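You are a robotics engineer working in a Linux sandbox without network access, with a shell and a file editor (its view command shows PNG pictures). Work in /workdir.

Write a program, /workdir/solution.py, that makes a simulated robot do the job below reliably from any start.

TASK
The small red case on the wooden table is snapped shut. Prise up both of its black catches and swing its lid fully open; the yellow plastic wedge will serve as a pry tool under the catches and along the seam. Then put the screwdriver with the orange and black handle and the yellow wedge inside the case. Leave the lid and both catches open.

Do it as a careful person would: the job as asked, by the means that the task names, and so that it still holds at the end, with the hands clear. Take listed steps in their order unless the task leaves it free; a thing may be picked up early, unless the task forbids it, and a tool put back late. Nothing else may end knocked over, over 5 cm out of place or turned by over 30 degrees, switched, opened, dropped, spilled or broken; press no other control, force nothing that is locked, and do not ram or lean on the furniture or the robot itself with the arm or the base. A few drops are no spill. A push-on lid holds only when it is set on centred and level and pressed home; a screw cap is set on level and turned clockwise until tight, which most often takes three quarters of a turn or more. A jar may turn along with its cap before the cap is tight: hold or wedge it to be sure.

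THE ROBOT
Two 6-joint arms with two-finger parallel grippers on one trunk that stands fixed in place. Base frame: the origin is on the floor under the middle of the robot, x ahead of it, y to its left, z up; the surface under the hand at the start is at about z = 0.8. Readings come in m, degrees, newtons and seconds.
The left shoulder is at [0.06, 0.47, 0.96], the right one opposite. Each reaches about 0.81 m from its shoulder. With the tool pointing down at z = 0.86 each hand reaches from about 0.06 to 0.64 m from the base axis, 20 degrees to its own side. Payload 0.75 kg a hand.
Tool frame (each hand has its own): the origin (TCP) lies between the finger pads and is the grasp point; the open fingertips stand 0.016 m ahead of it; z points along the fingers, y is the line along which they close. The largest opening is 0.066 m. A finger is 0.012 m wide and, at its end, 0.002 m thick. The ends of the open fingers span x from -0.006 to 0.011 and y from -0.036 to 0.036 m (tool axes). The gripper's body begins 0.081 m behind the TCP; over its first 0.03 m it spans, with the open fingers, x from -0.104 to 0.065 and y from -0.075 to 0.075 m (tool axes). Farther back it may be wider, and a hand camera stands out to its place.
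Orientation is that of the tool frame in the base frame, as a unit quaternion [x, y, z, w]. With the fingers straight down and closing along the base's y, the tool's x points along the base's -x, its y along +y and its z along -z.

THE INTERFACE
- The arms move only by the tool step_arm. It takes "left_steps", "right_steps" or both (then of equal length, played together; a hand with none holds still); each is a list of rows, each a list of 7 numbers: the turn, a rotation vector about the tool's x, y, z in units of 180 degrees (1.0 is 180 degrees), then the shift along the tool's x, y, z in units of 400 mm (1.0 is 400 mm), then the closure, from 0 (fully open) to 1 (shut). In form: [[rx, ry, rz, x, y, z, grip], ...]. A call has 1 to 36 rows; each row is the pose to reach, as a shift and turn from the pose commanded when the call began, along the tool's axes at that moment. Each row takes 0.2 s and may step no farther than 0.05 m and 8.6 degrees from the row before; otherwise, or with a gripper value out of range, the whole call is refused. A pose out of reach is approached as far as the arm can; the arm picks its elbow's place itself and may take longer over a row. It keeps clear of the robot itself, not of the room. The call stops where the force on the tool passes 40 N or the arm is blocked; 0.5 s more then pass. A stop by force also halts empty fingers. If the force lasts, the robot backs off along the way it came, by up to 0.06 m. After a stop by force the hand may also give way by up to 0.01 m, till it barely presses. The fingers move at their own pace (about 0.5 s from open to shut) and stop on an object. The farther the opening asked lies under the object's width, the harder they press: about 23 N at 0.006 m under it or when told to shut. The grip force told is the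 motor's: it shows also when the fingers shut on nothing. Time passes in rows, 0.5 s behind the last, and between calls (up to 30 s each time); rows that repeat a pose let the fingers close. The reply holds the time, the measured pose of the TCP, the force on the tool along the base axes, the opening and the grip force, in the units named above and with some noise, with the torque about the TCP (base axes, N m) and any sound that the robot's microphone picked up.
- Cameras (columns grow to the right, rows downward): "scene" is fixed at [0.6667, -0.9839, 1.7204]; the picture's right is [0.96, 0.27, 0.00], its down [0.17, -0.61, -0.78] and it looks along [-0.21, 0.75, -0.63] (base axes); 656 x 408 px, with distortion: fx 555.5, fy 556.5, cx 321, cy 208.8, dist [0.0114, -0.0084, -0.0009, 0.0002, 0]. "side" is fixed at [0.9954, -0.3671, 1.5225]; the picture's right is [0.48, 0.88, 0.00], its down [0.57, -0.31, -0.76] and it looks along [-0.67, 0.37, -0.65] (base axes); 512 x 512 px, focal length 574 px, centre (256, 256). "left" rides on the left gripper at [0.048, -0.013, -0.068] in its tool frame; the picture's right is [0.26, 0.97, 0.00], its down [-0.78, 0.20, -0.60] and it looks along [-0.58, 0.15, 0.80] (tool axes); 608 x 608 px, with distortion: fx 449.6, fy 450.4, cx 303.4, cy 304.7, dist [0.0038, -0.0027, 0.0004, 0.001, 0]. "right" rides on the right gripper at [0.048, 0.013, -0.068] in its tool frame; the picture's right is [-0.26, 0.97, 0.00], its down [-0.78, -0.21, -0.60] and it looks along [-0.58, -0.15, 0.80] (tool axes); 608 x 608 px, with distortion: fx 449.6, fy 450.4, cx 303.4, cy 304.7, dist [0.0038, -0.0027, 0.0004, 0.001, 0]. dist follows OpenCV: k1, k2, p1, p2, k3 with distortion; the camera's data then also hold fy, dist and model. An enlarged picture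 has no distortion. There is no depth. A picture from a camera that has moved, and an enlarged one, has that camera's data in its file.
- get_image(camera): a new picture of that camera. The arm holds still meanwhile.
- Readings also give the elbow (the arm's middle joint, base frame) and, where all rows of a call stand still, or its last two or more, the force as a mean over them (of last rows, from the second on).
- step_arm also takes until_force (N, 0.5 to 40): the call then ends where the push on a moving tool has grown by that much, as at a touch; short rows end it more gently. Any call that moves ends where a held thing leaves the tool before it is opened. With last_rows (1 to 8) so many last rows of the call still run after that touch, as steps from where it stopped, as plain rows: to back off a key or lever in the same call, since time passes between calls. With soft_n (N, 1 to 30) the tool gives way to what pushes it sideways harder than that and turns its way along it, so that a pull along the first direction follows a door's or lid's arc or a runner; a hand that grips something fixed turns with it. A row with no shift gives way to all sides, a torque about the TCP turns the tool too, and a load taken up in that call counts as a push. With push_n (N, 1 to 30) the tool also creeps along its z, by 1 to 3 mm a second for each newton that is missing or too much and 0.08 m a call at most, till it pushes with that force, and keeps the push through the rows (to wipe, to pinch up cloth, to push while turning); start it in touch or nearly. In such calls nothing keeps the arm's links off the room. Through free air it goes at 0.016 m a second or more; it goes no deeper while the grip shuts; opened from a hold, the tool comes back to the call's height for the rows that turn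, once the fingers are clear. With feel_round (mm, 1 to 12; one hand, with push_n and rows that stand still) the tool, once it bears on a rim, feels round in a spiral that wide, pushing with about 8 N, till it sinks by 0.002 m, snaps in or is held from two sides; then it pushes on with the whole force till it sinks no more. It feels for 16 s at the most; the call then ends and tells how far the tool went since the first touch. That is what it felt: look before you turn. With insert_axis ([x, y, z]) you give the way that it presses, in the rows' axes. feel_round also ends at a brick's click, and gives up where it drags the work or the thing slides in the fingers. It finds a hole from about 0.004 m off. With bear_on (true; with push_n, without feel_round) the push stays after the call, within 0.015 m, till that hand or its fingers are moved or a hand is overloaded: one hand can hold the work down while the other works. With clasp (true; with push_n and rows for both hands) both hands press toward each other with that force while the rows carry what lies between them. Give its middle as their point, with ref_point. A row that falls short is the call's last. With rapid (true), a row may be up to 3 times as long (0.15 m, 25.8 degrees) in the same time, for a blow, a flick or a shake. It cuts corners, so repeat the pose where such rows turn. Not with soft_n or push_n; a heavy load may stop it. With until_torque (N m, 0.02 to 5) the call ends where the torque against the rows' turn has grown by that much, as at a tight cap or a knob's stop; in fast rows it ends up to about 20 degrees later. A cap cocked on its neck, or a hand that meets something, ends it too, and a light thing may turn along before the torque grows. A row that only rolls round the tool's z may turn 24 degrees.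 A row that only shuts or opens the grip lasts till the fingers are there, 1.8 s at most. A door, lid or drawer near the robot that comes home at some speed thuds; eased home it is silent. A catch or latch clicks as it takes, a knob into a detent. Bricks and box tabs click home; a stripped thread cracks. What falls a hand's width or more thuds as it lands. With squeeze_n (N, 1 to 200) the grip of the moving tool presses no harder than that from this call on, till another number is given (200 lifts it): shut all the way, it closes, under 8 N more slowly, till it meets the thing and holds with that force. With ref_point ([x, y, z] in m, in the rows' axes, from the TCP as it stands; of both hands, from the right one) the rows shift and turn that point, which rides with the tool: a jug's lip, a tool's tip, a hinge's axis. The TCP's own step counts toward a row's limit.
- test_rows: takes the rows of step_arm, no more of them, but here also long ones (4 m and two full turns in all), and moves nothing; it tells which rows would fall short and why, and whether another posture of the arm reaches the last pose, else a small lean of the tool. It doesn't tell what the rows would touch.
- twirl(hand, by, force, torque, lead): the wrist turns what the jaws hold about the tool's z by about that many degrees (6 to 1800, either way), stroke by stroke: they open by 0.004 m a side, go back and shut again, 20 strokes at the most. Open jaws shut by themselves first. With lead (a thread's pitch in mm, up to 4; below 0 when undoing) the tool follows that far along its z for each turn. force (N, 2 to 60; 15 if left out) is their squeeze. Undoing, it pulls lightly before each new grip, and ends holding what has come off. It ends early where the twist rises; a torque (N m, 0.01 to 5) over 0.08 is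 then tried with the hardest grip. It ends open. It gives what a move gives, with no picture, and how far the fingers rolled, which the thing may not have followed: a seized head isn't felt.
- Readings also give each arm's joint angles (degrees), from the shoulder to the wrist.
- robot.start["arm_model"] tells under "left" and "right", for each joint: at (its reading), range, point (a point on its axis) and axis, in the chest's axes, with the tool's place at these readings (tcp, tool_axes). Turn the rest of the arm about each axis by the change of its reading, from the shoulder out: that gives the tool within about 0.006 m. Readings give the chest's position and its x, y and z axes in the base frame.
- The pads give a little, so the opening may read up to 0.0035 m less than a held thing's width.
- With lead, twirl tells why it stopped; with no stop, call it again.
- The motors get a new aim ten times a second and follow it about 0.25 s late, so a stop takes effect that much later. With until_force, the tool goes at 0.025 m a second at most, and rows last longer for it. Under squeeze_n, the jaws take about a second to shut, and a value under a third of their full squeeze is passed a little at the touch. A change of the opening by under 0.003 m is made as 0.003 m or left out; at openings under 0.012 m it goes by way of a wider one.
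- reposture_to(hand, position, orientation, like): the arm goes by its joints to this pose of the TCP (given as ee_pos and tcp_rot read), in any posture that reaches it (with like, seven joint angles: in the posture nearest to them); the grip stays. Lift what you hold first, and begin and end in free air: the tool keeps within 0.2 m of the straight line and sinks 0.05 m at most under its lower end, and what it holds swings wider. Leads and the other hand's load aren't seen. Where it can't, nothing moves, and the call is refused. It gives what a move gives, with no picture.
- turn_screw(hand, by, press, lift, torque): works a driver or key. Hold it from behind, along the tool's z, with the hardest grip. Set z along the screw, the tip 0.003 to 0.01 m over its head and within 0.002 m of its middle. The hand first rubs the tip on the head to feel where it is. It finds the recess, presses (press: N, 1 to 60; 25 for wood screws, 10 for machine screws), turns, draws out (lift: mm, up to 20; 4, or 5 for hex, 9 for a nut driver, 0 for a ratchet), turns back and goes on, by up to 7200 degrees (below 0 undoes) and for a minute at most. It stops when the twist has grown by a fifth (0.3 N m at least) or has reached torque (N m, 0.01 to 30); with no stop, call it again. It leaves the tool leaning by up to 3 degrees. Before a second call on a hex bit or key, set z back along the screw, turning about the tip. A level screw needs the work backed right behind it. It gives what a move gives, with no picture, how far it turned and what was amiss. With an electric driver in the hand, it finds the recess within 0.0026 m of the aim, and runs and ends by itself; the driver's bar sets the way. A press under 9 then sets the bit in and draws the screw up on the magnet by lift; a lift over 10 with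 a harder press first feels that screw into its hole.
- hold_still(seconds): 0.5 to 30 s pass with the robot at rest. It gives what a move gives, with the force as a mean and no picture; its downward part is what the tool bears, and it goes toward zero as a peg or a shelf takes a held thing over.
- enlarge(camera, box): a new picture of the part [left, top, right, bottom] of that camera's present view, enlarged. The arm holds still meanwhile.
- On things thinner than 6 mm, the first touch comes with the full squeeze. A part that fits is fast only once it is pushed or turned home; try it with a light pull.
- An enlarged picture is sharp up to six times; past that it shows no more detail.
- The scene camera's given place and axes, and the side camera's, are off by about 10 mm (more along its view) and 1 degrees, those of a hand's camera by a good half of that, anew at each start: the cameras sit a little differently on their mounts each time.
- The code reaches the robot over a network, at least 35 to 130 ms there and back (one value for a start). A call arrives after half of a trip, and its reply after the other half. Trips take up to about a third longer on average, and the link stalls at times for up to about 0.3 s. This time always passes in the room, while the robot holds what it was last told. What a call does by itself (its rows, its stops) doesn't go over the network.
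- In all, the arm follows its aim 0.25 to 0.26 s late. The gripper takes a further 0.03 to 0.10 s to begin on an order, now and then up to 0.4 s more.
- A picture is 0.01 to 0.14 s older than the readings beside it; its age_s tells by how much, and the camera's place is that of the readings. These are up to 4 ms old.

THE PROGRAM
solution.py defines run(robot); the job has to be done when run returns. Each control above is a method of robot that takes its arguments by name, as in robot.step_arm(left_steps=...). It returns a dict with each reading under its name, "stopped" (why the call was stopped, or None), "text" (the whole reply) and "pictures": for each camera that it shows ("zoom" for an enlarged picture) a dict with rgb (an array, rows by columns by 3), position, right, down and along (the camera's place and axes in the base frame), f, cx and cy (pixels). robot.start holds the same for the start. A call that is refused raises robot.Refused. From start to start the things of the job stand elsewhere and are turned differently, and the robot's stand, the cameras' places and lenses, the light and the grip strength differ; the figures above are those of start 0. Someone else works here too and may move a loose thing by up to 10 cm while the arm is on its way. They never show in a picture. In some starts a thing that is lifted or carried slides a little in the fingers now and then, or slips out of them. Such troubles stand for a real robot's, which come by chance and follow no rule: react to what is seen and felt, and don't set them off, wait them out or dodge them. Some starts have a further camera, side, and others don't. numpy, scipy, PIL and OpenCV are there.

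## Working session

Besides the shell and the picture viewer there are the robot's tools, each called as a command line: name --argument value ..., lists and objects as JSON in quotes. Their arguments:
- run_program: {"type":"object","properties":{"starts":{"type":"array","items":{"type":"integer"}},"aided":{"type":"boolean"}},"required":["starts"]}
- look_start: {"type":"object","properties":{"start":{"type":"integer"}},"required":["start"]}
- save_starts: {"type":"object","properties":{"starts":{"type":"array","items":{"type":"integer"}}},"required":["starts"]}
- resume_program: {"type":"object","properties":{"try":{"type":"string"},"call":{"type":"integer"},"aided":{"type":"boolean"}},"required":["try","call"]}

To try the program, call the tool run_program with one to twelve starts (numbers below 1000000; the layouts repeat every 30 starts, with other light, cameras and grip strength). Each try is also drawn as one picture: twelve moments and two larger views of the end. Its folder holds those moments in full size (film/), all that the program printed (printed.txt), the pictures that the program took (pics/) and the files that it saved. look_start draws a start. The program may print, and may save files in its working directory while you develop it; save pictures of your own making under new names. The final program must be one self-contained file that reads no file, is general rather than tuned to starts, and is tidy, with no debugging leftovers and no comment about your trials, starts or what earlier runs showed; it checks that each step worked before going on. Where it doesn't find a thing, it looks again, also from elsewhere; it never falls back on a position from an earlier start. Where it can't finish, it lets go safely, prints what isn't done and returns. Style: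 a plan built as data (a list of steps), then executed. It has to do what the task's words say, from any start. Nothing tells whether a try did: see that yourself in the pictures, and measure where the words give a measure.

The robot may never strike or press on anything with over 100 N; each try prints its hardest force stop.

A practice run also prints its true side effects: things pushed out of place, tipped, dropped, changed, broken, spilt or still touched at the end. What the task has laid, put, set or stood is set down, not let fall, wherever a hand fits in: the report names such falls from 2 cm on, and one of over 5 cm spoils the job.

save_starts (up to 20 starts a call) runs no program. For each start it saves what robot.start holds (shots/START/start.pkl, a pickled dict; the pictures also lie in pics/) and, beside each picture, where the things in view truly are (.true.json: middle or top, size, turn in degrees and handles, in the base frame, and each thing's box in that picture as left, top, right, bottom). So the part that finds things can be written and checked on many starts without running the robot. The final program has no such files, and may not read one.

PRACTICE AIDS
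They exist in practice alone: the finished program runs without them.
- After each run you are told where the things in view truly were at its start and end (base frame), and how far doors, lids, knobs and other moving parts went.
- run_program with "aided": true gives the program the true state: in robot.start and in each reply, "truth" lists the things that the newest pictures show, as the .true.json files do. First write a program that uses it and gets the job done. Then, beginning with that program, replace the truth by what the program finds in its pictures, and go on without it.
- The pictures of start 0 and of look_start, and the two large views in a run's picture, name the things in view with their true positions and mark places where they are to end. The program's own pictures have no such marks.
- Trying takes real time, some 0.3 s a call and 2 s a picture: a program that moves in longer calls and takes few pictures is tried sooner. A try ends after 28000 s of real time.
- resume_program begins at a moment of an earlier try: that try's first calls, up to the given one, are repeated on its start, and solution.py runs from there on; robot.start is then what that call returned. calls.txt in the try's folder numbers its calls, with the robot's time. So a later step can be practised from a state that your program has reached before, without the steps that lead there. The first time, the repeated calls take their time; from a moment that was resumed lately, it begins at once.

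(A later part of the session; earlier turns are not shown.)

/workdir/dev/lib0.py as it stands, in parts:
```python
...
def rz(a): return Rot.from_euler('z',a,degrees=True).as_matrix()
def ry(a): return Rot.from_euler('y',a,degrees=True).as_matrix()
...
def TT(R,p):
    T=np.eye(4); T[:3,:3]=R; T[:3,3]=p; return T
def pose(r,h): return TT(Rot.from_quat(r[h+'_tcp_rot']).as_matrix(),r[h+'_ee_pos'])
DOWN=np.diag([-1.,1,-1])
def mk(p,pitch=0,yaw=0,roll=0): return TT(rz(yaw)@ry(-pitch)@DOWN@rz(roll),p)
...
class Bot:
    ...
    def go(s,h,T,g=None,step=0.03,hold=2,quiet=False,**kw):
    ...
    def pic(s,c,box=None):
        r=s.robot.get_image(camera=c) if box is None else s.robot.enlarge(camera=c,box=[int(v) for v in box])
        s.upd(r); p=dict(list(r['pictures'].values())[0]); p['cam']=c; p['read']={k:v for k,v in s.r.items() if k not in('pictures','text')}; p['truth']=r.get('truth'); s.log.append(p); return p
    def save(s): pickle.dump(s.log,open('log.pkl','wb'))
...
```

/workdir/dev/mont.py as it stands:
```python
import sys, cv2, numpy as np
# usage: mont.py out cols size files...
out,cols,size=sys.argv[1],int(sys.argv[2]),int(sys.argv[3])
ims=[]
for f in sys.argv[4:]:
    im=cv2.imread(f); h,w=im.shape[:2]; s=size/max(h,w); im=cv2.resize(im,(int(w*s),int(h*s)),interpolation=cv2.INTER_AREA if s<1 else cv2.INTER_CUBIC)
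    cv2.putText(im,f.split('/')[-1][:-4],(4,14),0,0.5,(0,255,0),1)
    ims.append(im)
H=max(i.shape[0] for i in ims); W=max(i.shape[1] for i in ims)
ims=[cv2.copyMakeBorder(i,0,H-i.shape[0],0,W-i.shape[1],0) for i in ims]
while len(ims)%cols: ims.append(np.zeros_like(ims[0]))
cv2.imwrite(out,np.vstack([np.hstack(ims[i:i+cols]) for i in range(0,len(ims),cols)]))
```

```bash
cd /workdir; ls runs/003_start*/pics | grep zoom.png | tr '\n' ' '; python3 dev/mont.py dev/a.png 3 656 runs/003_start13/pics/*zoom.png runs/003_start15/pics/*zoom.png runs/003_start6/pics/00[12]_zoom.png
```

```text
001_zoom.png 002_zoom.png 003_zoom.png 004_zoom.png 005_zoom.png 001_zoom.png 002_zoom.png 003_zoom.png 004_zoom.png 005_zoom.png 001_zoom.png 002_zoom.png 003_zoom.png 004_zoom.png 005_zoom.png 
```

View /workdir/dev/a.png

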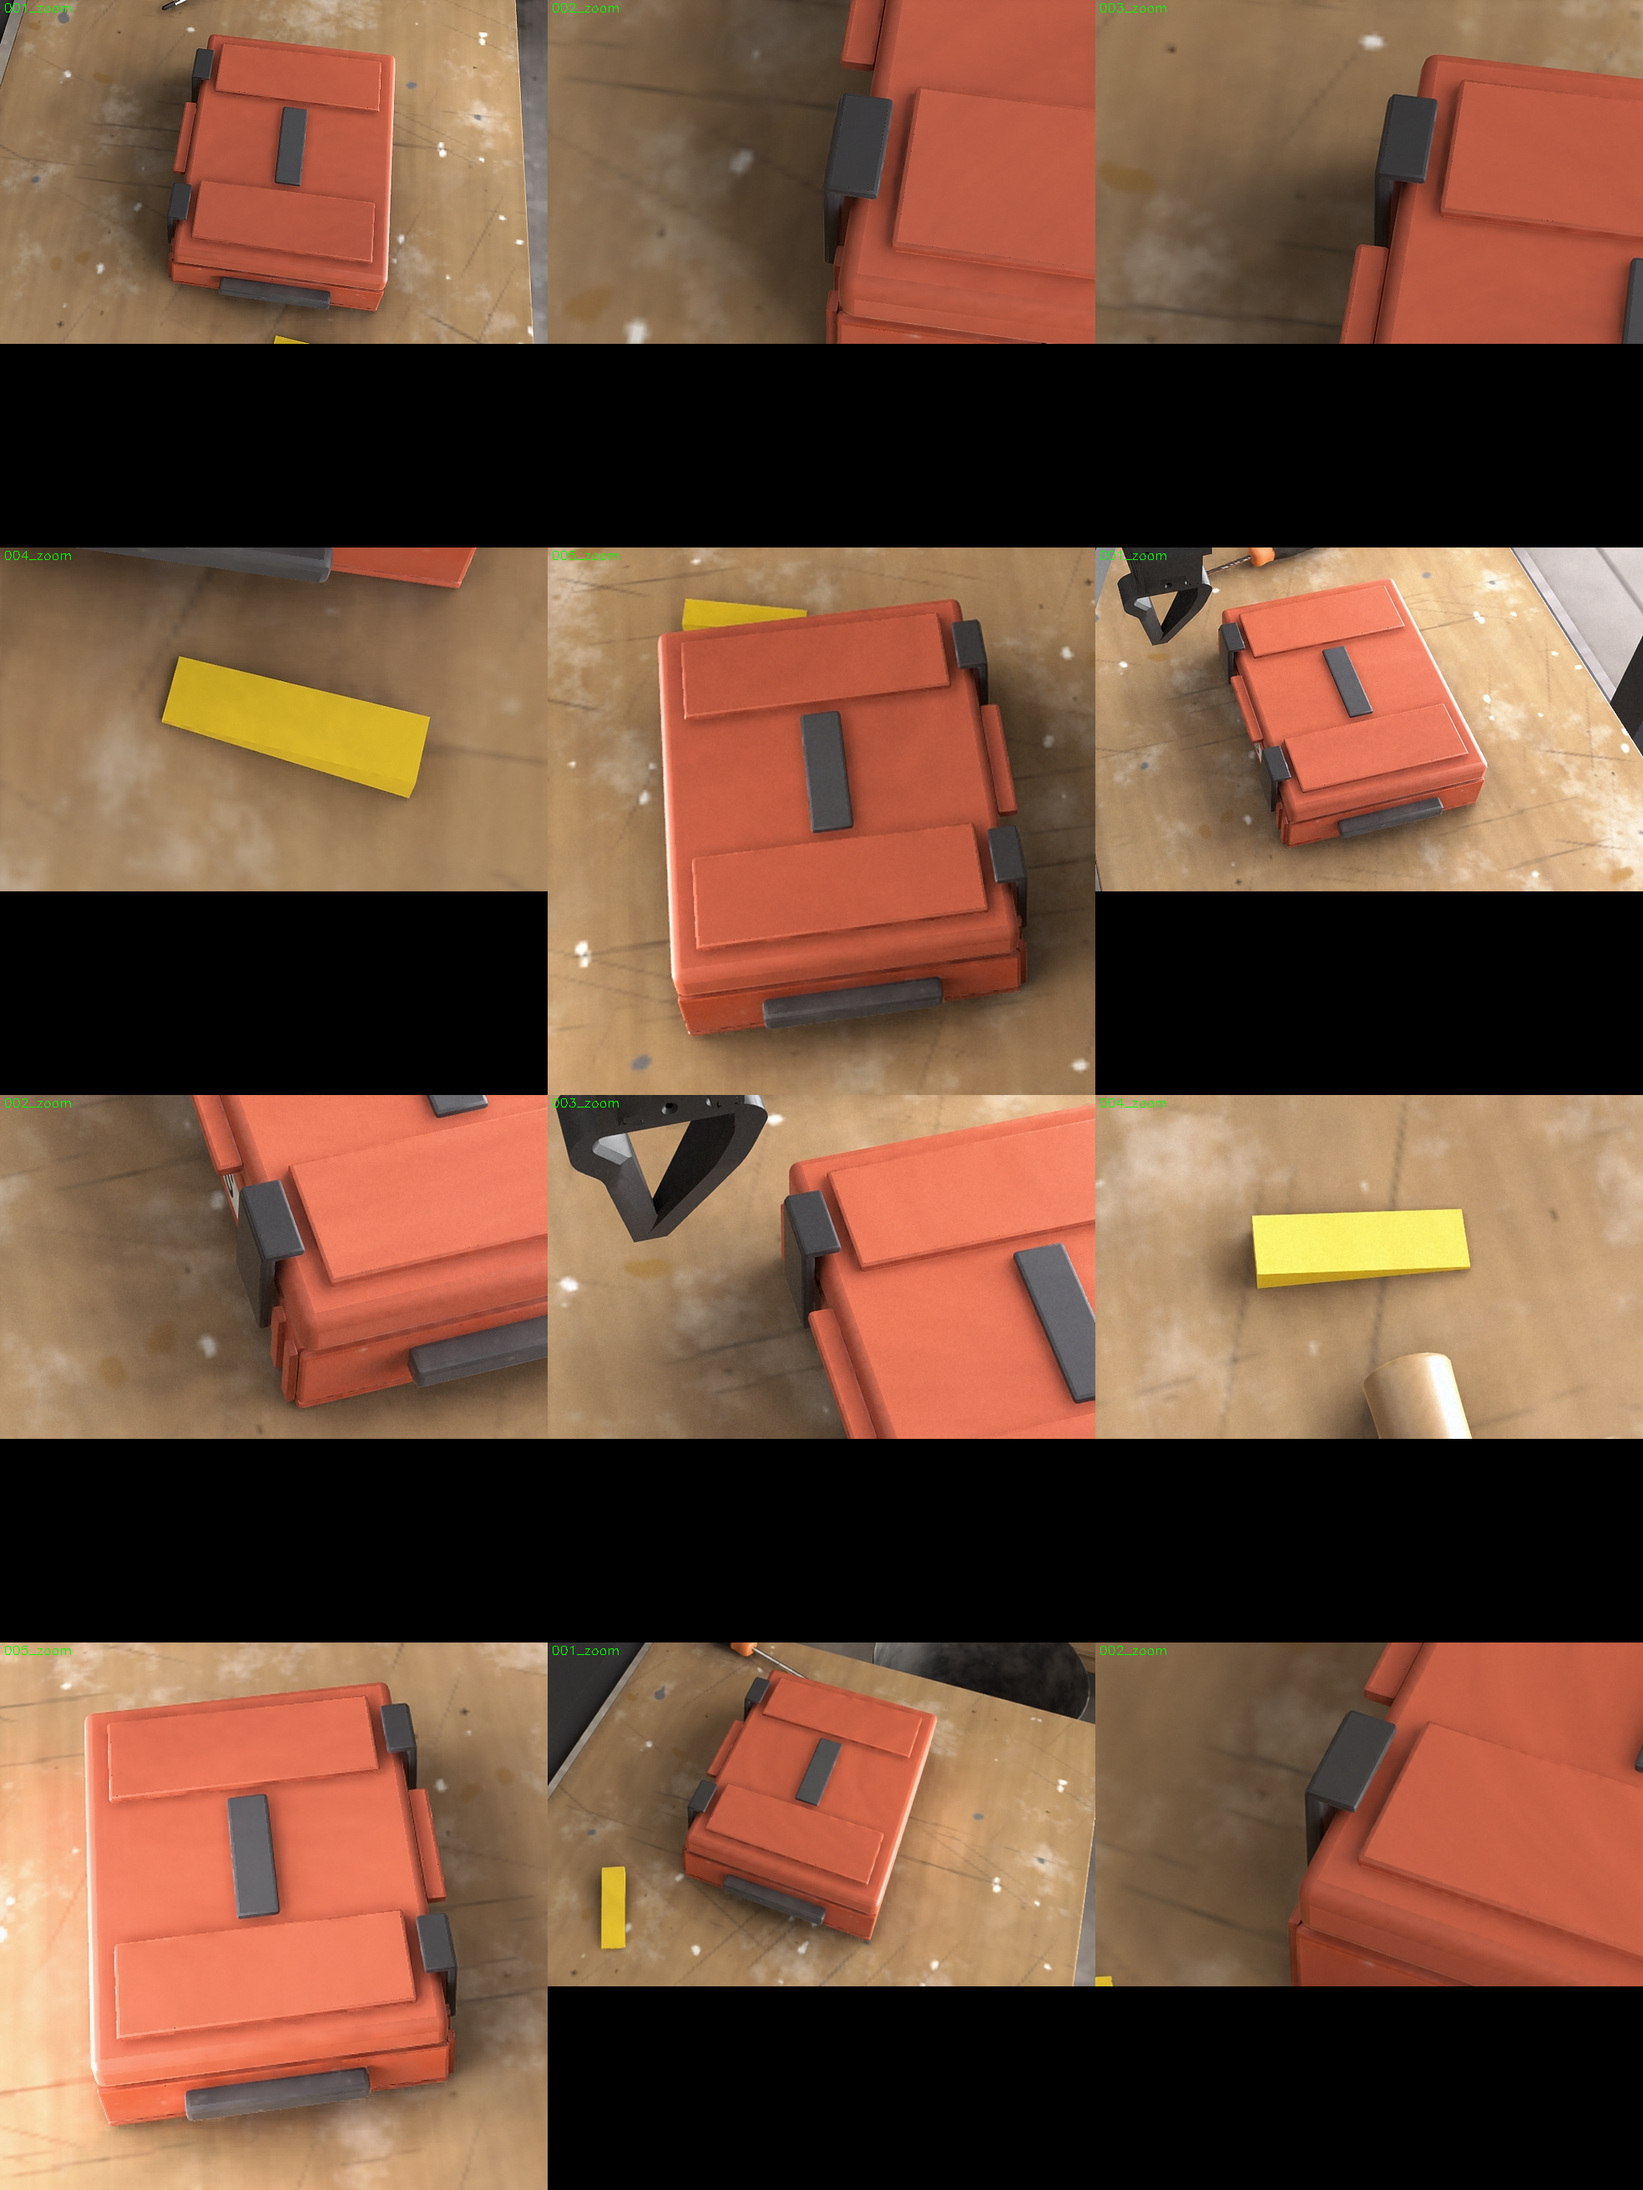

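```bash
cd /workdir; cat > solution.py <<'E'
import sys; sys.path.insert(0,'/workdir/dev')
from lib0 import *
def run(robot):
    b=Bot(robot); out=open('out.txt','w'); sys.stdout=out
    def st(): 
        t=b.truth; print('    ',[t[n]['now'] for n in('bit case right catch','bit case left catch','bit case lid')],t['bit case']['centre'],t['bit case']['yaw'])
    c=np.array(b.truth['bit case']['centre'])
    b.go('left',mk([0.27,0.3,1.14]))
    for h,yaw in(('right',45),('left',-45)):
        k=np.array(b.truth[f'bit case {h} catch']['pivot'])
        R=rz(yaw)@ry(-20)@rz(-yaw)@DOWN
        p=np.array([k[0]+0.05,k[1],0.92])
        b.go(h,TT(R,p),g=1); b.pic(h)
        r=b.go(h,TT(R,p-[0,0,0.06]),until_force=4,step=0.004,hold=0)
        p=pose(r,h)[:3,3]; print('touch',p); b.pic(h); st()
        for i in range(14):
            p=p+[-0.004 if i>3 else -0.006,0,0]
            b.go(h,TT(R,p)); st()
        b.pic(h); b.pic('scene'); st()
        for i in range(5):
            p=p+[-0.006,0,-0.005]
            b.go(h,TT(R,p)); st()
        b.go(h,TT(R,p+[0,0,0.06])); b.pic(h); st()
        b.go(h,mk([0.27,0.3*(1 if h=='left' else -1),1.1]))
    b.pic('scene'); st()
    b.save(); out.flush()
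E
```

```text
(no output)
```

run_program --starts '[6]' --aided true

```text
start 6: the program ran to its end; ended at 67 s after 58 calls; force stops 0; side effects: bits case was pushed out of place; picture: runs/004_start6/film.png
truly, at the start (base frame, m): bit case left catch middle [0.37, 0.086, 0.852], turned to -0.0 degrees (shut 0.0, open 80.0); bit case right catch middle [0.37, -0.069, 0.852], turned to -0.0 degrees (shut 0.0, open 80.0); bit case lid middle [0.47, 0.008, 0.856], turned to -0.0 degrees (shut 0.0, open 105.0); cross screwdriver middle [0.327, 0.207, 0.815], turned -16.0 degrees; tile wedge middle [0.327, -0.179, 0.807], turned 116.0 degrees; bit case middle [0.47, 0.008, 0.821], turned -90.0 degrees
truly, at the end (base frame, m): bit case left catch middle [0.34, 0.083, 0.852], turned to -0.0 degrees (shut 0.0, open 80.0); bit case right catch middle [0.306, -0.068, 0.852], turned to 0.0 degrees (shut 0.0, open 80.0); bit case lid middle [0.42, -0.014, 0.856], turned to -0.0 degrees (shut 0.0, open 105.0); cross screwdriver middle [0.327, 0.207, 0.815], turned -16.0 degrees; tile wedge middle [0.327, -0.179, 0.807], turned 116.0 degrees; hammer middle [0.33, -0.442, 0.816], turned -90.0 degrees; bit case middle [0.42, -0.014, 0.821], turned -103.0 degrees
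truly, parts that move: bit case left catch turns from 0 (shut) to 80 (open) degrees: -0 at the start, -0 to -0 on the way, -0 at the end; bit case right catch turns from 0 (shut) to 80 (open) degrees: -0 at the start, -0 to 0.1 on the way, 0 at the end; bit case lid turns from 0 (shut) to 105 (open) degrees: -0 at the start, -0 to -0 on the way, -0 at the end
```

```bash
cd /workdir; cat runs/004_start6/out.txt | cut -c1-260
```

```text
left [0.27 0.3  1.14] err [ 1.1 -2.1 -1.1] [ 0.2  0.6 -0.2] F [8.36, -7.85, 9.01] op 0.0661 
right [ 0.419 -0.069  0.92 ] err [-1.   0.6  8.8] [ 0.4 -0.2  0.1] F [1.52, 2.68, 5.86] op 0.0 
right [ 0.419 -0.069  0.86 ] err [ 1.2  2.3 26.9] [ 0.8 -0.4  0.2] F [0.4, 2.2, -0.7] op 0.0 {'stopped': "stopped in row 13 (right hand): the force on the tool changed by as much as was asked; the commanded pose now lies on the row's line, as far along as the 
touch [ 0.42  -0.067  0.887]
     [-0.0, -0.0, -0.0] [0.47, 0.008, 0.821] -90.0
right [ 0.414 -0.067  0.887] err [ 3.  -2.  -0.1] [-0.4 -0.1 -0.5] F [4.62, 2.69, -0.93] op 0.0 
     [-0.0, -0.0, -0.0] [0.47, 0.008, 0.821] -90.0
right [ 0.408 -0.067  0.887] err [ 5.4 -2.8 -0.1] [-0.5  0.1 -0.4] F [14.23, 12.2, 1.96] op 0.0 
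     [-0.0, -0.0, -0.0] [0.469, 0.008, 0.821] -90.0
right [ 0.402 -0.067  0.887] err [ 5.4 -3.6 -0.1] [-0.7  0.3 -0.4] F [14.99, 12.92, 3.55] op 0.0 
     [-0.0, -0.0, -0.0] [0.469, 0.008, 0.821] -90.0
right [ 0.396 -0.067  0.887] err [ 5.1 -4.1 -0.3] [-0.8  0.4 -0.3] F [14.57, 12.59, 4.0] op 0.0 
     [-0.0, -0.0, -0.0] [0.468, 0.007, 0.821] -90.0
right [ 0.392 -0.067  0.887] err [ 4.8 -4.1 -0.1] [-0.8  0.4 -0.3] F [14.26, 12.6, 3.44] op 0.0 
     [-0.0, -0.0, -0.0] [0.468, 0.007, 0.821] -90.0
right [ 0.388 -0.067  0.887] err [ 2.  -2.8 -0.9] [-0.9  0.4 -0.1] F [12.5, 11.09, 2.62] op 0.0 
     [-0.0, -0.0, -0.0] [0.468, 0.007, 0.821] -91.0
right [ 0.384 -0.067  0.887] err [ 3.7 -2.2 -0.6] [-0.8  0.3 -0.5] F [12.4, 11.73, 0.23] op 0.0 
     [0.1, -0.0, -0.0] [0.467, 0.007, 0.821] -91.0
right [ 0.38  -0.067  0.887] err [ 4.5 -3.  -0.7] [-1.   0.3 -0.5] F [14.47, 13.87, 1.18] op 0.0 
     [0.1, -0.0, -0.0] [0.465, 0.005, 0.821] -91.0
right [ 0.376 -0.067  0.887] err [ 4.3 -3.2 -0.9] [-1.   0.3 -0.5] F [14.55, 14.31, 2.19] op 0.0 
     [0.1, -0.0, -0.0] [0.462, 0.004, 0.821] -92.0
right [ 0.372 -0.067  0.887] err [ 4.1 -3.2 -0.7] [-1.   0.3 -0.5] F [14.28, 14.45, 2.23] op 0.0 
     [0.1, -0.0, -0.0] [0.459, 0.002, 0.821] -93.0
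right [ 0.368 -0.067  0.887] err [ 4.6 -3.7 -0.5] [-1.1  0.4 -0.7] F [14.29, 14.48, 0.94] op 0.0 
     [0.1, -0.0, -0.0] [0.456, 0.001, 0.821] -94.0
right [ 0.364 -0.067  0.887] err [ 4.3 -3.8 -0.5] [-0.9  0.3 -0.7] F [13.6, 14.33, 1.79] op 0.0 
     [0.0, -0.0, -0.0] [0.453, -0.001, 0.821] -95.0
right [ 0.36  -0.067  0.887] err [ 3.9 -3.8 -0.7] [-0.9  0.3 -0.7] F [14.02, 14.63, 1.8] op 0.0 
     [0.1, -0.0, -0.0] [0.45, -0.003, 0.821] -96.0
right [ 0.356 -0.067  0.887] err [ 3.4 -3.6 -0.7] [-1.1  0.3 -0.6] F [13.11, 14.17, 1.76] op 0.0 
     [0.0, -0.0, -0.0] [0.446, -0.004, 0.821] -97.0
     [0.1, -0.0, -0.0] [0.446, -0.004, 0.821] -97.0
right [ 0.35  -0.067  0.882] err [ 6.  -3.4  4.3] [-0.6 -0.  -0.8] F [13.44, 12.75, 4.61] op 0.0 
     [0.0, -0.0, -0.0] [0.444, -0.005, 0.821] -98.0
right [ 0.344 -0.067  0.877] err [ 8.6 -2.9  9.1] [-0.2 -0.4 -0.9] F [13.83, 11.26, 7.48] op 0.0 
     [0.0, -0.0, -0.0] [0.442, -0.006, 0.821] -99.0
right [ 0.338 -0.067  0.872] err [ 9.8 -1.7 13.5] [ 0.2 -0.8 -0.9] F [12.34, 9.4, 10.75] op 0.0 
     [0.1, -0.0, -0.0] [0.438, -0.007, 0.821] -100.0
right [ 0.332 -0.067  0.867] err [12.4 -1.3 18.4] [ 0.9 -1.4 -1.2] F [14.83, 10.41, 13.06] op 0.0 
     [0.1, -0.0, -0.0] [0.435, -0.008, 0.821] -101.0
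right [ 0.326 -0.067  0.862] err [14.9 -0.8 23.4] [ 1.5 -1.7 -1.3] F [14.61, 8.39, 16.56] op 0.0 
     [0.1, -0.0, -0.0] [0.433, -0.008, 0.821] -102.0
right [ 0.326 -0.067  0.922] err [ -2.2  -3.5 -12.2] [-2.3  1.3 -0.6] F [0.42, -0.58, -9.86] op 0.0 
     [0.0, -0.0, -0.0] [0.42, -0.014, 0.821] -103.0
right [ 0.27 -0.3   1.1 ] err [-0.7  0.7  0.1] [-1.1  1.3 -0.5] F [0.39, 0.89, -8.19] op 0.0 
left [0.389 0.084 0.92 ] err [-2.6  2.7 -4.6] [ 0.6  0.7 -0.1] F [-9.09, 12.12, -0.17] op 0.0 
left [0.389 0.084 0.86 ] err [-2.4  1.5 51.9] [ 0.9  0.8 -0.1] F [-6.5, 8.5, -3.3] op 0.0 {'stopped': "stopped in row 3 (left hand): the force on the tool changed by as much as was asked; the commanded pose now lies on the row's line, as far along as the tool 
touch [0.387 0.086 0.912]
     [0.0, -0.0, -0.0] [0.42, -0.014, 0.821] -103.0
left [0.381 0.086 0.912] err [ 1.8 -1.6 -4.3] [ 0.6  0.8 -0. ] F [10.73, -11.75, 0.04] op 0.0 
     [0.0, -0.0, -0.0] [0.42, -0.014, 0.821] -103.0
left [0.375 0.086 0.912] err [ 1.5 -1.3 -5.9] [0.8 1.  0.1] F [11.97, -13.89, -1.35] op 0.0 
     [0.0, -0.0, -0.0] [0.42, -0.014, 0.821] -103.0
left [0.369 0.086 0.912] err [ 1.2 -1.3 -6.2] [ 0.8  0.9 -0. ] F [11.42, -13.63, -1.48] op 0.0 
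     [0.0, -0.0, -0.0] [0.42, -0.014, 0.821] -103.0
left [0.363 0.086 0.912] err [ 1.  -1.8 -5.3] [0.7 0.9 0.1] F [11.55, -13.83, -1.43] op 0.0 
     [0.0, -0.0, -0.0] [0.42, -0.014, 0.821] -103.0
left [0.359 0.086 0.912] err [ 1.2 -2.  -4.7] [ 0.7  0.9 -0. ] F [11.73, -13.79, -1.03] op 0.0 
     [0.0, -0.0, -0.0] [0.42, -0.014, 0.821] -103.0
left [0.355 0.086 0.912] err [ 1.4 -1.6 -5.4] [ 0.8  0.9 -0. ] F [11.1, -13.97, -1.53] op 0.0 
     [0.0, -0.0, -0.0] [0.42, -0.014, 0.821] -103.0
left [0.351 0.086 0.912] err [ 1.7 -1.9 -5.2] [0.8 0.8 0.1] F [10.76, -13.56, -1.18] op 0.0 
     [0.0, -0.0, -0.0] [0.42, -0.014, 0.821] -103.0
left [0.347 0.086 0.912] err [ 1.6 -1.2 -5.2] [0.8 0.8 0. ] F [10.93, -13.65, -1.4] op 0.0 
     [0.0, -0.0, -0.0] [0.42, -0.014, 0.821] -103.0
left [0.343 0.086 0.912] err [ 2.  -0.7 -5.5] [0.8 0.8 0. ] F [10.99, -13.64, -1.2] op 0.0 
     [0.0, -0.0, -0.0] [0.42, -0.014, 0.821] -103.0
left [0.339 0.086 0.912] err [ 1.6 -0.9 -4.8] [0.8 0.8 0.1] F [10.44, -13.66, -0.98] op 0.0 
     [0.0, -0.0, -0.0] [0.42, -0.014, 0.821] -103.0
left [0.335 0.086 0.912] err [ 1.  -1.5 -5. ] [0.8 0.8 0. ] F [10.28, -13.62, -1.04] op 0.0 
     [0.0, -0.0, -0.0] [0.42, -0.014, 0.821] -103.0
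left [0.331 0.086 0.912] err [ 1.3 -0.9 -4.1] [0.8 0.7 0. ] F [10.4, -13.61, -1.06] op 0.0 
     [0.0, -0.0, -0.0] [0.42, -0.014, 0.821] -103.0
left [0.327 0.086 0.912] err [ 1.5 -0.9 -3.4] [0.7 0.7 0.1] F [9.99, -13.74, -1.31] op 0.0 
     [0.0, -0.0, -0.0] [0.42, -0.014, 0.821] -103.0
left [0.323 0.086 0.912] err [ 2.2 -1.1 -4.4] [0.8 0.7 0. ] F [9.91, -13.54, -1.05] op 0.0 
     [0.0, -0.0, -0.0] [0.42, -0.014, 0.821] -103.0
     [0.0, -0.0, -0.0] [0.42, -0.014, 0.821] -103.0
left [0.317 0.086 0.907] err [ 2.5 -0.9 -3.6] [0.8 0.7 0.1] F [9.76, -13.59, -1.67] op 0.0 
     [0.0, -0.0, -0.0] [0.42, -0.014, 0.821] -103.0
left [0.311 0.086 0.902] err [ 2.3 -0.7 -3.4] [0.8 0.6 0.1] F [9.55, -13.61, -1.6] op 0.0 
     [0.0, -0.0, -0.0] [0.42, -0.014, 0.821] -103.0
left [0.305 0.086 0.897] err [ 1.9 -1.1 -2.9] [0.8 0.6 0. ] F [9.03, -13.51, -1.88] op 0.0 
     [0.0, -0.0, -0.0] [0.42, -0.014, 0.821] -103.0
left [0.299 0.086 0.892] err [ 1.6 -0.9 -3.2] [0.8 0.5 0.2] F [8.39, -13.13, -1.82] op 0.0 
     [0.0, -0.0, -0.0] [0.42, -0.014, 0.821] -103.0
left [0.293 0.086 0.887] err [ 1.9 -1.8 -1.8] [0.7 0.5 0.1] F [8.15, -12.37, -1.64] op 0.0 
     [0.0, -0.0, -0.0] [0.42, -0.014, 0.821] -103.0
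left [0.293 0.086 0.947] err [ 0.7  0.9 -6.1] [1.1 0.6 0.3] F [0.39, 0.86, -8.62] op 0.0 
     [0.0, -0.0, -0.0] [0.42, -0.014, 0.821] -103.0
left [0.27 0.3  1.1 ] err [-0.3 -0.8 -1.8] [-0.3  0.6  0.1] F [-0.03, -0.97, -8.17] op 0.0 
     [0.0, -0.0, -0.0] [0.42, -0.014, 0.821] -103.0
```

```bash
cd /workdir; grep -m1 stopped runs/004_start6/out.txt | cut -c100-700; cat > solution.py <<'E'
import sys; sys.path.insert(0,'/workdir/dev')
from lib0 import *
def run(robot):
    b=Bot(robot); out=open('out.txt','w'); sys.stdout=out
    def st(): 
        t=b.truth; return [t[n]['now'] for n in('bit case right catch','bit case left catch','bit case lid')],t['bit case']['centre'],t['bit case']['yaw']
    def mv(h,T,**kw):
        r=b.go(h,T,quiet=True,**kw); print(h[0],T[:3,3],np.round((pose(r,h)[:3,3]-T[:3,3])*1000,1),np.round(r.get(h+'_mean force',r[h+'_wrist_force'])),*st())
    c=np.array(b.truth['bit case']['centre'])
    lean=lambda az,a: rz(az)@ry(-a)@rz(-az)@DOWN
    for h,o,sg in(('right','left',1),('left','right',-1)):
        c=np.array(b.truth['bit case']['centre'])
        b.go(h,mk([0.27,-0.3*sg,1.1]),quiet=True)
        Ro=lean(-70*sg,20); po=c+[-0.02,0.09*sg,0]; po[2]=0.93
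        b.go(o,TT(Ro,po),g=1,quiet=True); po[2]=0.85; mv(o,TT(Ro,po),step=0.01)
        k=np.array(b.truth[f'bit case {h} catch']['pivot'])
        R=lean(45*sg,20)
        p=np.array([k[0]+0.035,k[1],0.92])
        b.go(h,TT(R,p),g=1,quiet=True); p[2]=0.881; mv(h,TT(R,p),step=0.01)
        for i in range(12):
            p=p+[-0.005,0,0]; mv(h,TT(R,p))
        b.pic('scene')
        for i in range(4):
            p=p+[-0.007,0,-0.006]; mv(h,TT(R,p))
        mv(h,TT(R,p+[0,0,0.06])); b.pic(h)
        b.go(h,mk([0.27,-0.3*sg,1.1]),quiet=True)
        po[2]=0.95; mv(o,TT(Ro,po),step=0.01)
    b.pic('scene'); print(st())
    b.save(); out.flush()
E
```

```text
ped': "stopped in row 13 (right hand): the force on the tool changed by as much as was asked; the commanded pose now lies on the row's line, as far along as the tool got", 'stopped in row 13 (right hand)': "the force on the tool changed by as much as was asked; the commanded pose now lies on the row's line, as far along as the tool got"}
```

run_program --starts '[6]' --aided true

```text
start 6: the program ran to its end; ended at 80 s after 53 calls; force stops 0; side effects: bits case was pushed out of place; picture: runs/005_start6/film.png
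truly, at the start (base frame, m): bit case left catch middle [0.37, 0.086, 0.852], turned to -0.0 degrees (shut 0.0, open 80.0); bit case right catch middle [0.37, -0.069, 0.852], turned to -0.0 degrees (shut 0.0, open 80.0); bit case lid middle [0.47, 0.008, 0.856], turned to -0.0 degrees (shut 0.0, open 105.0); cross screwdriver middle [0.327, 0.207, 0.815], turned -16.0 degrees; tile wedge middle [0.327, -0.179, 0.807], turned 116.0 degrees; bit case middle [0.47, 0.008, 0.821], turned -90.0 degrees
truly, at the end (base frame, m): bit case left catch middle [0.304, 0.084, 0.852], turned to -0.0 degrees (shut 0.0, open 80.0); bit case right catch middle [0.303, -0.071, 0.852], turned to -0.0 degrees (shut 0.0, open 80.0); bit case lid middle [0.403, 0.007, 0.856], turned to -0.0 degrees (shut 0.0, open 105.0); cross screwdriver middle [0.327, 0.207, 0.815], turned -16.0 degrees; tile wedge middle [0.327, -0.179, 0.807], turned 116.0 degrees; bit case middle [0.403, 0.007, 0.821], turned -90.0 degrees
truly, parts that move: bit case left catch turns from 0 (shut) to 80 (open) degrees: -0 at the start, -0 to 0.2 on the way, -0 at the end; bit case right catch turns from 0 (shut) to 80 (open) degrees: -0 at the start, -0 to 0.2 on the way, -0 at the end; bit case lid turns from 0 (shut) to 105 (open) degrees: -0 at the start, -0 to -0 on the way, -0 at the end
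```

```bash
cd /workdir; cat runs/005_start6/out.txt | cut -c1-260
```

```text
l [0.45  0.098 0.85 ] [ 6.2 -6.5 35.6] [-1.  3. 26.] [-0.0, -0.0, -0.0] [0.475, 0.002, 0.821] -91.0
r [ 0.408 -0.074  0.881] [1.3 0.1 7.2] [2. 1. 6.] [-0.0, -0.0, -0.0] [0.475, 0.002, 0.821] -91.0
r [ 0.403 -0.074  0.881] [4.5 0.1 5.6] [9. 8. 9.] [-0.0, -0.0, -0.0] [0.475, 0.002, 0.821] -91.0
r [ 0.398 -0.074  0.881] [ 8.5 -0.2  5.4] [15. 13.  7.] [-0.0, -0.0, -0.0] [0.475, 0.002, 0.821] -91.0
r [ 0.393 -0.074  0.881] [ 9.6 -0.9  5.4] [16. 12.  7.] [-0.0, -0.0, -0.0] [0.475, 0.002, 0.821] -91.0
r [ 0.388 -0.074  0.881] [ 8.6 -0.6  4.3] [13. 10.  7.] [0.0, -0.0, -0.0] [0.475, 0.002, 0.821] -91.0
r [ 0.383 -0.074  0.881] [12.6 -0.9  4.5] [20. 15.  4.] [0.2, -0.0, -0.0] [0.475, 0.001, 0.821] -91.0
r [ 0.378 -0.074  0.881] [11.9 -1.   4.5] [19. 14.  5.] [0.1, -0.0, -0.0] [0.471, -0.002, 0.821] -93.0
r [ 0.373 -0.074  0.881] [12.3 -1.   4.5] [19. 15.  4.] [0.1, -0.0, -0.0] [0.468, -0.004, 0.821] -94.0
r [ 0.368 -0.074  0.881] [12.6 -0.9  4.7] [20. 15.  4.] [0.2, -0.0, -0.0] [0.465, -0.005, 0.821] -95.0
r [ 0.363 -0.074  0.881] [12.5 -0.6  4.6] [20. 17.  3.] [0.2, -0.0, -0.0] [0.462, -0.007, 0.821] -97.0
r [ 0.358 -0.074  0.881] [13.2 -0.3  4.6] [20. 17.  3.] [0.2, -0.0, -0.0] [0.459, -0.009, 0.821] -98.0
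r [ 0.353 -0.074  0.881] [12.4  0.3  4.7] [20. 18.  3.] [0.2, -0.0, -0.0] [0.455, -0.011, 0.821] -99.0
r [ 0.348 -0.074  0.881] [13.7  0.5  4.7] [22. 20.  3.] [0.2, -0.0, -0.0] [0.452, -0.012, 0.821] -100.0
r [ 0.341 -0.074  0.875] [16.7  0.8 10.4] [21. 17.  6.] [0.2, -0.0, -0.0] [0.449, -0.014, 0.821] -102.0
r [ 0.334 -0.074  0.869] [20.8  1.2 16.5] [22. 15. 10.] [0.2, -0.0, -0.0] [0.447, -0.015, 0.821] -102.0
r [ 0.327 -0.074  0.863] [22.4  2.4 22.5] [21. 13. 14.] [0.2, -0.0, -0.0] [0.443, -0.016, 0.821] -104.0
r [ 0.32  -0.074  0.857] [24.8  3.4 28.3] [22. 12. 18.] [0.2, -0.0, -0.0] [0.44, -0.017, 0.821] -106.0
r [ 0.32  -0.074  0.917] [ -0.9  -4.2 -13.6] [ 0. -0. -9.] [-0.0, -0.0, -0.0] [0.434, -0.019, 0.821] -108.0
l [0.45  0.098 0.95 ] [ -2.    0.1 -18.8] [-2.  1. -8.] [-0.0, -0.0, -0.0] [0.436, -0.005, 0.821] -108.0
r [ 0.416 -0.095  0.85 ] [ 7.2  7.2 35.5] [ 3.  0. 29.] [-0.0, -0.0, -0.0] [0.44, 0.002, 0.821] -108.0
l [0.403 0.107 0.881] [ 1.9 -0.2  6.5] [ 2. -2.  6.] [-0.0, -0.0, -0.0] [0.441, 0.002, 0.821] -108.0
l [0.398 0.107 0.881] [6.5 0.  5.8] [11. -7.  9.] [-0.0, -0.0, -0.0] [0.441, 0.002, 0.821] -108.0
l [0.393 0.107 0.881] [8.9 0.4 5.9] [15. -9.  7.] [-0.0, -0.0, -0.0] [0.441, 0.002, 0.821] -108.0
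l [0.388 0.107 0.881] [9.5 0.4 6. ] [15. -9.  7.] [-0.0, -0.0, -0.0] [0.441, 0.002, 0.821] -108.0
l [0.383 0.107 0.881] [8.5 0.2 5.4] [13. -7.  7.] [-0.0, -0.0, -0.0] [0.44, 0.002, 0.821] -108.0
l [0.378 0.107 0.881] [12.2  0.6  5.4] [ 18. -12.   6.] [-0.0, 0.2, -0.0] [0.44, 0.003, 0.821] -108.0
l [0.373 0.107 0.881] [13.1  1.4  5.3] [ 18. -11.   6.] [-0.0, 0.1, -0.0] [0.438, 0.005, 0.821] -107.0
l [0.368 0.107 0.881] [13.1  1.8  5.5] [ 18. -11.   6.] [-0.0, 0.2, -0.0] [0.435, 0.006, 0.821] -105.0
l [0.363 0.107 0.881] [13.7  1.5  5.4] [ 18. -11.   6.] [-0.0, 0.2, -0.0] [0.433, 0.008, 0.821] -104.0
l [0.358 0.107 0.881] [13.7  1.7  5.3] [ 19. -12.   5.] [-0.0, 0.2, -0.0] [0.43, 0.009, 0.821] -103.0
l [0.353 0.107 0.881] [13.5  1.4  5.4] [ 18. -12.   6.] [-0.0, 0.2, -0.0] [0.427, 0.01, 0.821] -102.0
l [0.348 0.107 0.881] [14.7  1.   5.7] [ 19. -12.   5.] [-0.0, 0.2, -0.0] [0.425, 0.011, 0.821] -100.0
l [0.343 0.107 0.881] [14.6  0.4  5.4] [ 18. -12.   5.] [-0.0, 0.2, -0.0] [0.423, 0.012, 0.821] -99.0
l [0.336 0.107 0.875] [15.7 -0.6 11.4] [ 18. -11.   9.] [-0.0, 0.2, -0.0] [0.419, 0.013, 0.821] -98.0
l [0.329 0.107 0.869] [19.7 -0.8 17.6] [19. -9. 14.] [-0.0, 0.2, -0.0] [0.418, 0.014, 0.821] -97.0
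l [0.322 0.107 0.863] [22.2 -1.8 23.5] [19. -7. 18.] [-0.0, 0.2, -0.0] [0.415, 0.014, 0.821] -96.0
l [0.315 0.107 0.857] [28.9 -1.8 29.6] [22. -4. 25.] [-0.0, 0.1, -0.0] [0.415, 0.014, 0.821] -95.0
l [0.315 0.107 0.917] [ -0.7   2.3 -10.5] [ 0.  1. -9.] [-0.0, -0.0, -0.0] [0.403, 0.02, 0.821] -90.0
r [ 0.416 -0.095  0.95 ] [ -1.5  -1.5 -16.3] [-0.  0. -9.] [-0.0, -0.0, -0.0] [0.403, 0.007, 0.821] -90.0
([-0.0, -0.0, -0.0], [0.403, 0.007, 0.821], -90.0)
```

```bash
cd /workdir; cat > solution.py <<'E'
import sys; sys.path.insert(0,'/workdir/dev')
from lib0 import *
def run(robot):
    b=Bot(robot); out=open('out.txt','w'); sys.stdout=out
    def st(): 
        t=b.truth; return [t[n]['now'] for n in('bit case right catch','bit case left catch','bit case lid')],t['bit case']['centre'][:2],t['bit case']['yaw']
    def mv(h,T,**kw):
        r=b.go(h,T,quiet=True,**kw); print(h[0],T[:3,3],np.round((pose(r,h)[:3,3]-T[:3,3])*1000,1),np.round(r.get(h+'_mean force',r[h+'_wrist_force'])),*st())
    c=np.array(b.truth['bit case']['centre'])
    lean=lambda az,a: rz(az)@ry(-a)@rz(-az)@DOWN
    for h,o,sg in(('left','right',-1),('right','left',1)):
        c=np.array(b.truth['bit case']['centre'])
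        b.go(h,mk([0.27,-0.3*sg,1.1]),quiet=True)
        Ro=lean(-70*sg,35); po=c+[0.06,0.075*sg,0]; po[2]=0.93
        b.go(o,TT(Ro,po),g=1,quiet=True); po[2]=0.85; mv(o,TT(Ro,po),step=0.01)
        k=np.array(b.truth[f'bit case {o} catch']['pivot'])
        R=lean(60*sg,35)
        p=np.array([k[0]+0.035,k[1]-0.01*sg,0.92])
        b.go(h,TT(R,p),g=1,quiet=True); p[2]=0.879; mv(h,TT(R,p),step=0.01)
        for i in range(14):
            p=p+[-0.005,0,0]; mv(h,TT(R,p))
            if b.truth[f'bit case {o} catch']['now']>60: break
        b.pic('scene')
        mv(h,TT(R,p+[0,0,0.06])); b.pic(h)
        b.go(h,mk([0.27,-0.3*sg,1.1]),quiet=True)
        po[2]=0.95; mv(o,TT(Ro,po),step=0.01)
    b.pic('scene'); print(st())
    b.save(); out.flush()
E
```

```text
(no output)
```

run_program --starts '[6]' --aided true

```text
start 6: the program ran to its end; ended at 78 s after 47 calls; force stops 0; side effects: none; picture: runs/006_start6/film.png
truly, at the start (base frame, m): bit case left catch middle [0.37, 0.086, 0.852], turned to -0.0 degrees (shut 0.0, open 80.0); bit case right catch middle [0.37, -0.069, 0.852], turned to -0.0 degrees (shut 0.0, open 80.0); bit case lid middle [0.47, 0.008, 0.856], turned to -0.0 degrees (shut 0.0, open 105.0); cross screwdriver middle [0.327, 0.207, 0.815], turned -16.0 degrees; tile wedge middle [0.327, -0.179, 0.807], turned 116.0 degrees; bit case middle [0.47, 0.008, 0.821], turned -90.0 degrees
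truly, at the end (base frame, m): bit case left catch middle [0.342, 0.086, 0.836], turned to 64.1 degrees (shut 0.0, open 80.0); bit case right catch middle [0.343, -0.069, 0.837], turned to 62.5 degrees (shut 0.0, open 80.0); bit case lid middle [0.469, 0.008, 0.856], turned to -0.0 degrees (shut 0.0, open 105.0); cross screwdriver middle [0.327, 0.207, 0.815], turned -16.0 degrees; tile wedge middle [0.327, -0.179, 0.807], turned 116.0 degrees; bit case middle [0.469, 0.008, 0.821], turned -90.0 degrees; hammer middle [0.33, -0.442, 0.816], turned -90.0 degrees
truly, parts that move: bit case left catch turns from 0 (shut) to 80 (open) degrees: -0 at the start, -0 to 64.1 on the way, 64.1 at the end; bit case right catch turns from 0 (shut) to 80 (open) degrees: -0 at the start, -0 to 62.5 on the way, 62.5 at the end; bit case lid turns from 0 (shut) to 105 (open) degrees: -0 at the start, -0 to -0 on the way, -0 at the end
```

```bash
cd /workdir; cat runs/006_start6/out.txt | cut -c1-360
```

```text
r [ 0.53  -0.067  0.85 ] [ 5.3  5.6 34.6] [ 2. -1. 21.] [-0.0, -0.0, -0.0] [0.473, 0.011] -89.0
l [ 0.408 -0.058  0.879] [ 3.  -0.1  6.4] [ 3. -4.  7.] [-0.0, -0.0, -0.0] [0.473, 0.011] -89.0
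l [ 0.403 -0.058  0.879] [ 8.  -0.1  6.2] [ 11. -12.   8.] [-0.0, -0.0, -0.0] [0.473, 0.011] -89.0
l [ 0.398 -0.058  0.879] [11.5  0.6  6.4] [ 15. -16.   7.] [-0.0, -0.0, -0.0] [0.473, 0.011] -89.0
l [ 0.393 -0.058  0.879] [12.2  2.   6.4] [ 16. -15.   7.] [-0.0, -0.0, -0.0] [0.473, 0.011] -89.0
l [ 0.388 -0.058  0.879] [12.9  2.6  6.6] [ 15. -15.   7.] [-0.0, -0.0, -0.0] [0.473, 0.011] -89.0
l [ 0.383 -0.058  0.879] [12.6  2.3  5.8] [ 15. -15.   7.] [0.1, -0.0, -0.0] [0.473, 0.011] -89.0
l [ 0.378 -0.058  0.879] [17.1  3.2  6. ] [ 21. -21.   5.] [0.2, -0.0, -0.0] [0.473, 0.012] -89.0
l [ 0.373 -0.058  0.879] [21.2  4.7  6. ] [ 22. -20.   4.] [0.2, -0.0, -0.0] [0.472, 0.013] -90.0
l [ 0.368 -0.058  0.879] [24.3  7.   6.1] [ 24. -19.   5.] [0.3, -0.0, -0.0] [0.471, 0.014] -90.0
l [ 0.363 -0.058  0.879] [ 5.7 -0.8  5. ] [ 15. -10.   5.] [26.9, 0.0, -0.0] [0.471, 0.015] -90.0
l [ 0.358 -0.058  0.879] [ 2.2  0.5 -2. ] [ 6. -9.  3.] [39.4, -0.0, -0.0] [0.471, 0.015] -90.0
l [ 0.353 -0.058  0.879] [ 1.5  0.9 -6.7] [  8. -12.   1.] [47.8, -0.0, -0.0] [0.471, 0.015] -90.0
l [ 0.348 -0.058  0.879] [  1.3   1.4 -10.7] [  9. -14.  -0.] [55.2, -0.0, -0.0] [0.471, 0.015] -90.0
l [ 0.343 -0.058  0.879] [  1.9   2.4 -15. ] [ 10. -16.  -3.] [62.0, -0.0, -0.0] [0.471, 0.015] -90.0
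l [ 0.343 -0.058  0.939] [ -0.1   3.9 -21.8] [-0.  2. -8.] [62.2, -0.0, -0.0] [0.471, 0.015] -90.0
r [ 0.53  -0.067  0.95 ] [ -2.9  -0.7 -24.5] [-1.  0. -9.] [62.2, -0.0, -0.0] [0.469, 0.013] -91.0
l [0.529 0.088 0.85 ] [ 5.7 -6.5 33.9] [ 1.  1. 21.] [62.3, -0.0, -0.0] [0.473, 0.009] -92.0
r [0.409 0.079 0.879] [ 1.9 -0.1  7.9] [3. 4. 6.] [62.3, -0.0, -0.0] [0.474, 0.009] -92.0
r [0.404 0.079 0.879] [ 5.9 -0.1  5.7] [ 9. 12.  9.] [62.3, -0.0, -0.0] [0.474, 0.009] -92.0
r [0.399 0.079 0.879] [10.  -0.7  5.9] [16. 19.  6.] [62.3, -0.0, -0.0] [0.474, 0.009] -92.0
r [0.394 0.079 0.879] [11.2 -1.8  5.8] [16. 18.  6.] [62.3, -0.0, -0.0] [0.474, 0.009] -92.0
r [0.389 0.079 0.879] [ 9.7 -1.9  5.1] [15. 16.  6.] [62.4, 0.0, -0.0] [0.474, 0.009] -92.0
r [0.384 0.079 0.879] [14.3 -2.4  5.2] [20. 23.  5.] [62.4, 0.2, -0.0] [0.474, 0.009] -92.0
r [0.379 0.079 0.879] [18.3 -4.2  5.3] [22. 23.  5.] [62.4, 0.2, -0.0] [0.473, 0.008] -91.0
r [0.374 0.079 0.879] [22.2 -5.9  5. ] [24. 23.  4.] [62.4, 0.3, -0.0] [0.472, 0.006] -91.0
r [0.369 0.079 0.879] [26.3 -7.3  5.4] [25. 22.  4.] [62.4, 0.3, -0.0] [0.472, 0.005] -91.0
r [0.364 0.079 0.879] [3.6 0.9 2.6] [6. 7. 3.] [62.4, 32.1, -0.0] [0.472, 0.005] -91.0
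r [0.359 0.079 0.879] [ 1.8 -0.3 -3. ] [ 7. 11.  2.] [62.4, 41.9, -0.0] [0.472, 0.005] -91.0
r [0.354 0.079 0.879] [ 1.9 -1.2 -8.2] [ 8. 13.  0.] [62.4, 50.0, -0.0] [0.472, 0.005] -91.0
r [0.349 0.079 0.879] [  1.2  -1.6 -12.4] [10. 17. -2.] [62.4, 58.4, -0.0] [0.472, 0.005] -91.0
r [0.344 0.079 0.879] [  2.3  -2.2 -16.3] [11. 19. -3.] [62.5, 63.9, -0.0] [0.472, 0.005] -91.0
r [0.344 0.079 0.939] [ -0.8  -3.2 -23.6] [-0. -1. -9.] [62.5, 64.0, -0.0] [0.472, 0.005] -91.0
l [0.529 0.088 0.95 ] [ -3.   -0.5 -24.4] [-2.  0. -8.] [62.5, 64.1, -0.0] [0.469, 0.008] -90.0
([62.5, 64.1, -0.0], [0.469, 0.008], -90.0)
```

```bash
cd /workdir; cat > solution.py <<'E'
import sys; sys.path.insert(0,'/workdir/dev')
from lib0 import *
def run(robot):
    b=Bot(robot); out=open('out.txt','w'); sys.stdout=out
    print(list(robot.start))
    def st(): 
        t=b.truth; return [t[n]['now'] for n in('bit case right catch','bit case left catch','bit case lid')],t['bit case']['centre'],t['bit case']['yaw'],t['bit case']['tilt']
    def mv(h,T,**kw):
        r=b.go(h,T,quiet=True,**kw); print(h[0],T[:3,3],np.round((pose(r,h)[:3,3]-T[:3,3])*1000,1),np.round(r.get(h+'_mean force',r[h+'_wrist_force'])),*st())
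    b.go('left',mk([0.27,0.3,1.1]),g=1,quiet=True)
    b.pic('scene')
    c=np.array(b.truth['bit case']['centre'])
    R=rz(15)@ry(-60)@DOWN@rz(90)
    R=rz(15)@ry(-45)@DOWN
    h='right'
    p=c+[-0.14,0,0]; p[2]=0.93
    b.go(h,TT(R,p),g=1); p[2]=0.845; mv(h,TT(R,p)); b.pic(h)
    p[0]=c[0]-0.11;mv(h,TT(R,p)); b.pic(h)
    for i in range(10):
        p=p+[0,0,0.005]; mv(h,TT(R,p))
    b.pic('scene')
    b.save(); out.flush()
E
```

```text
(no output)
```

resume_program --try "006_start6" --call 46 --aided true

```text
start 6: the program ran to its end; ended at 100 s after 18 calls; force stops 0; side effects: bits case lid is still touched; bits case lid does not stay where it was left; picture: runs/007_start6/film.png
truly, at the start (base frame, m): bit case left catch middle [0.37, 0.086, 0.852], turned to -0.0 degrees (shut 0.0, open 80.0); bit case right catch middle [0.37, -0.069, 0.852], turned to -0.0 degrees (shut 0.0, open 80.0); bit case lid middle [0.47, 0.008, 0.856], turned to -0.0 degrees (shut 0.0, open 105.0); cross screwdriver middle [0.327, 0.207, 0.815], turned -16.0 degrees; tile wedge middle [0.327, -0.179, 0.807], turned 116.0 degrees; bit case middle [0.47, 0.008, 0.821], turned -90.0 degrees
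truly, at the end (base frame, m): bit case left catch middle [0.344, 0.087, 0.836], turned to 64.2 degrees (shut 0.0, open 80.0); bit case right catch middle [0.344, -0.068, 0.837], turned to 62.6 degrees (shut 0.0, open 80.0); bit case lid middle [0.472, 0.009, 0.862], turned to 3.8 degrees (shut 0.0, open 105.0); cross screwdriver middle [0.327, 0.207, 0.815], turned -16.0 degrees; bit case inside top [0.471, 0.009, 0.805], turned -90.0 degrees; tile wedge middle [0.327, -0.179, 0.807], turned 116.0 degrees; driver bit middle [0.427, -0.044, 0.808], turned 163.0 degrees; driver bit middle [0.443, 0.015, 0.808], turned -119.0 degrees; driver bit middle [0.462, -0.001, 0.808], turned 43.0 degrees; bit case middle [0.471, 0.009, 0.821], turned -90.0 degrees; driver bit middle [0.469, -0.023, 0.808], turned -130.0 degrees; driver bit middle [0.496, 0.027, 0.808], turned 121.0 degrees
truly, parts that move: bit case left catch turns from 0 (shut) to 80 (open) degrees: -0 at the start, -0 to 64.2 on the way, 64.2 at the end; bit case right catch turns from 0 (shut) to 80 (open) degrees: -0 at the start, -0 to 62.6 on the way, 62.6 at the end; bit case lid turns from 0 (shut) to 105 (open) degrees: -0 at the start, -0 to 3.8 on the way, 3.8 at the end
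```

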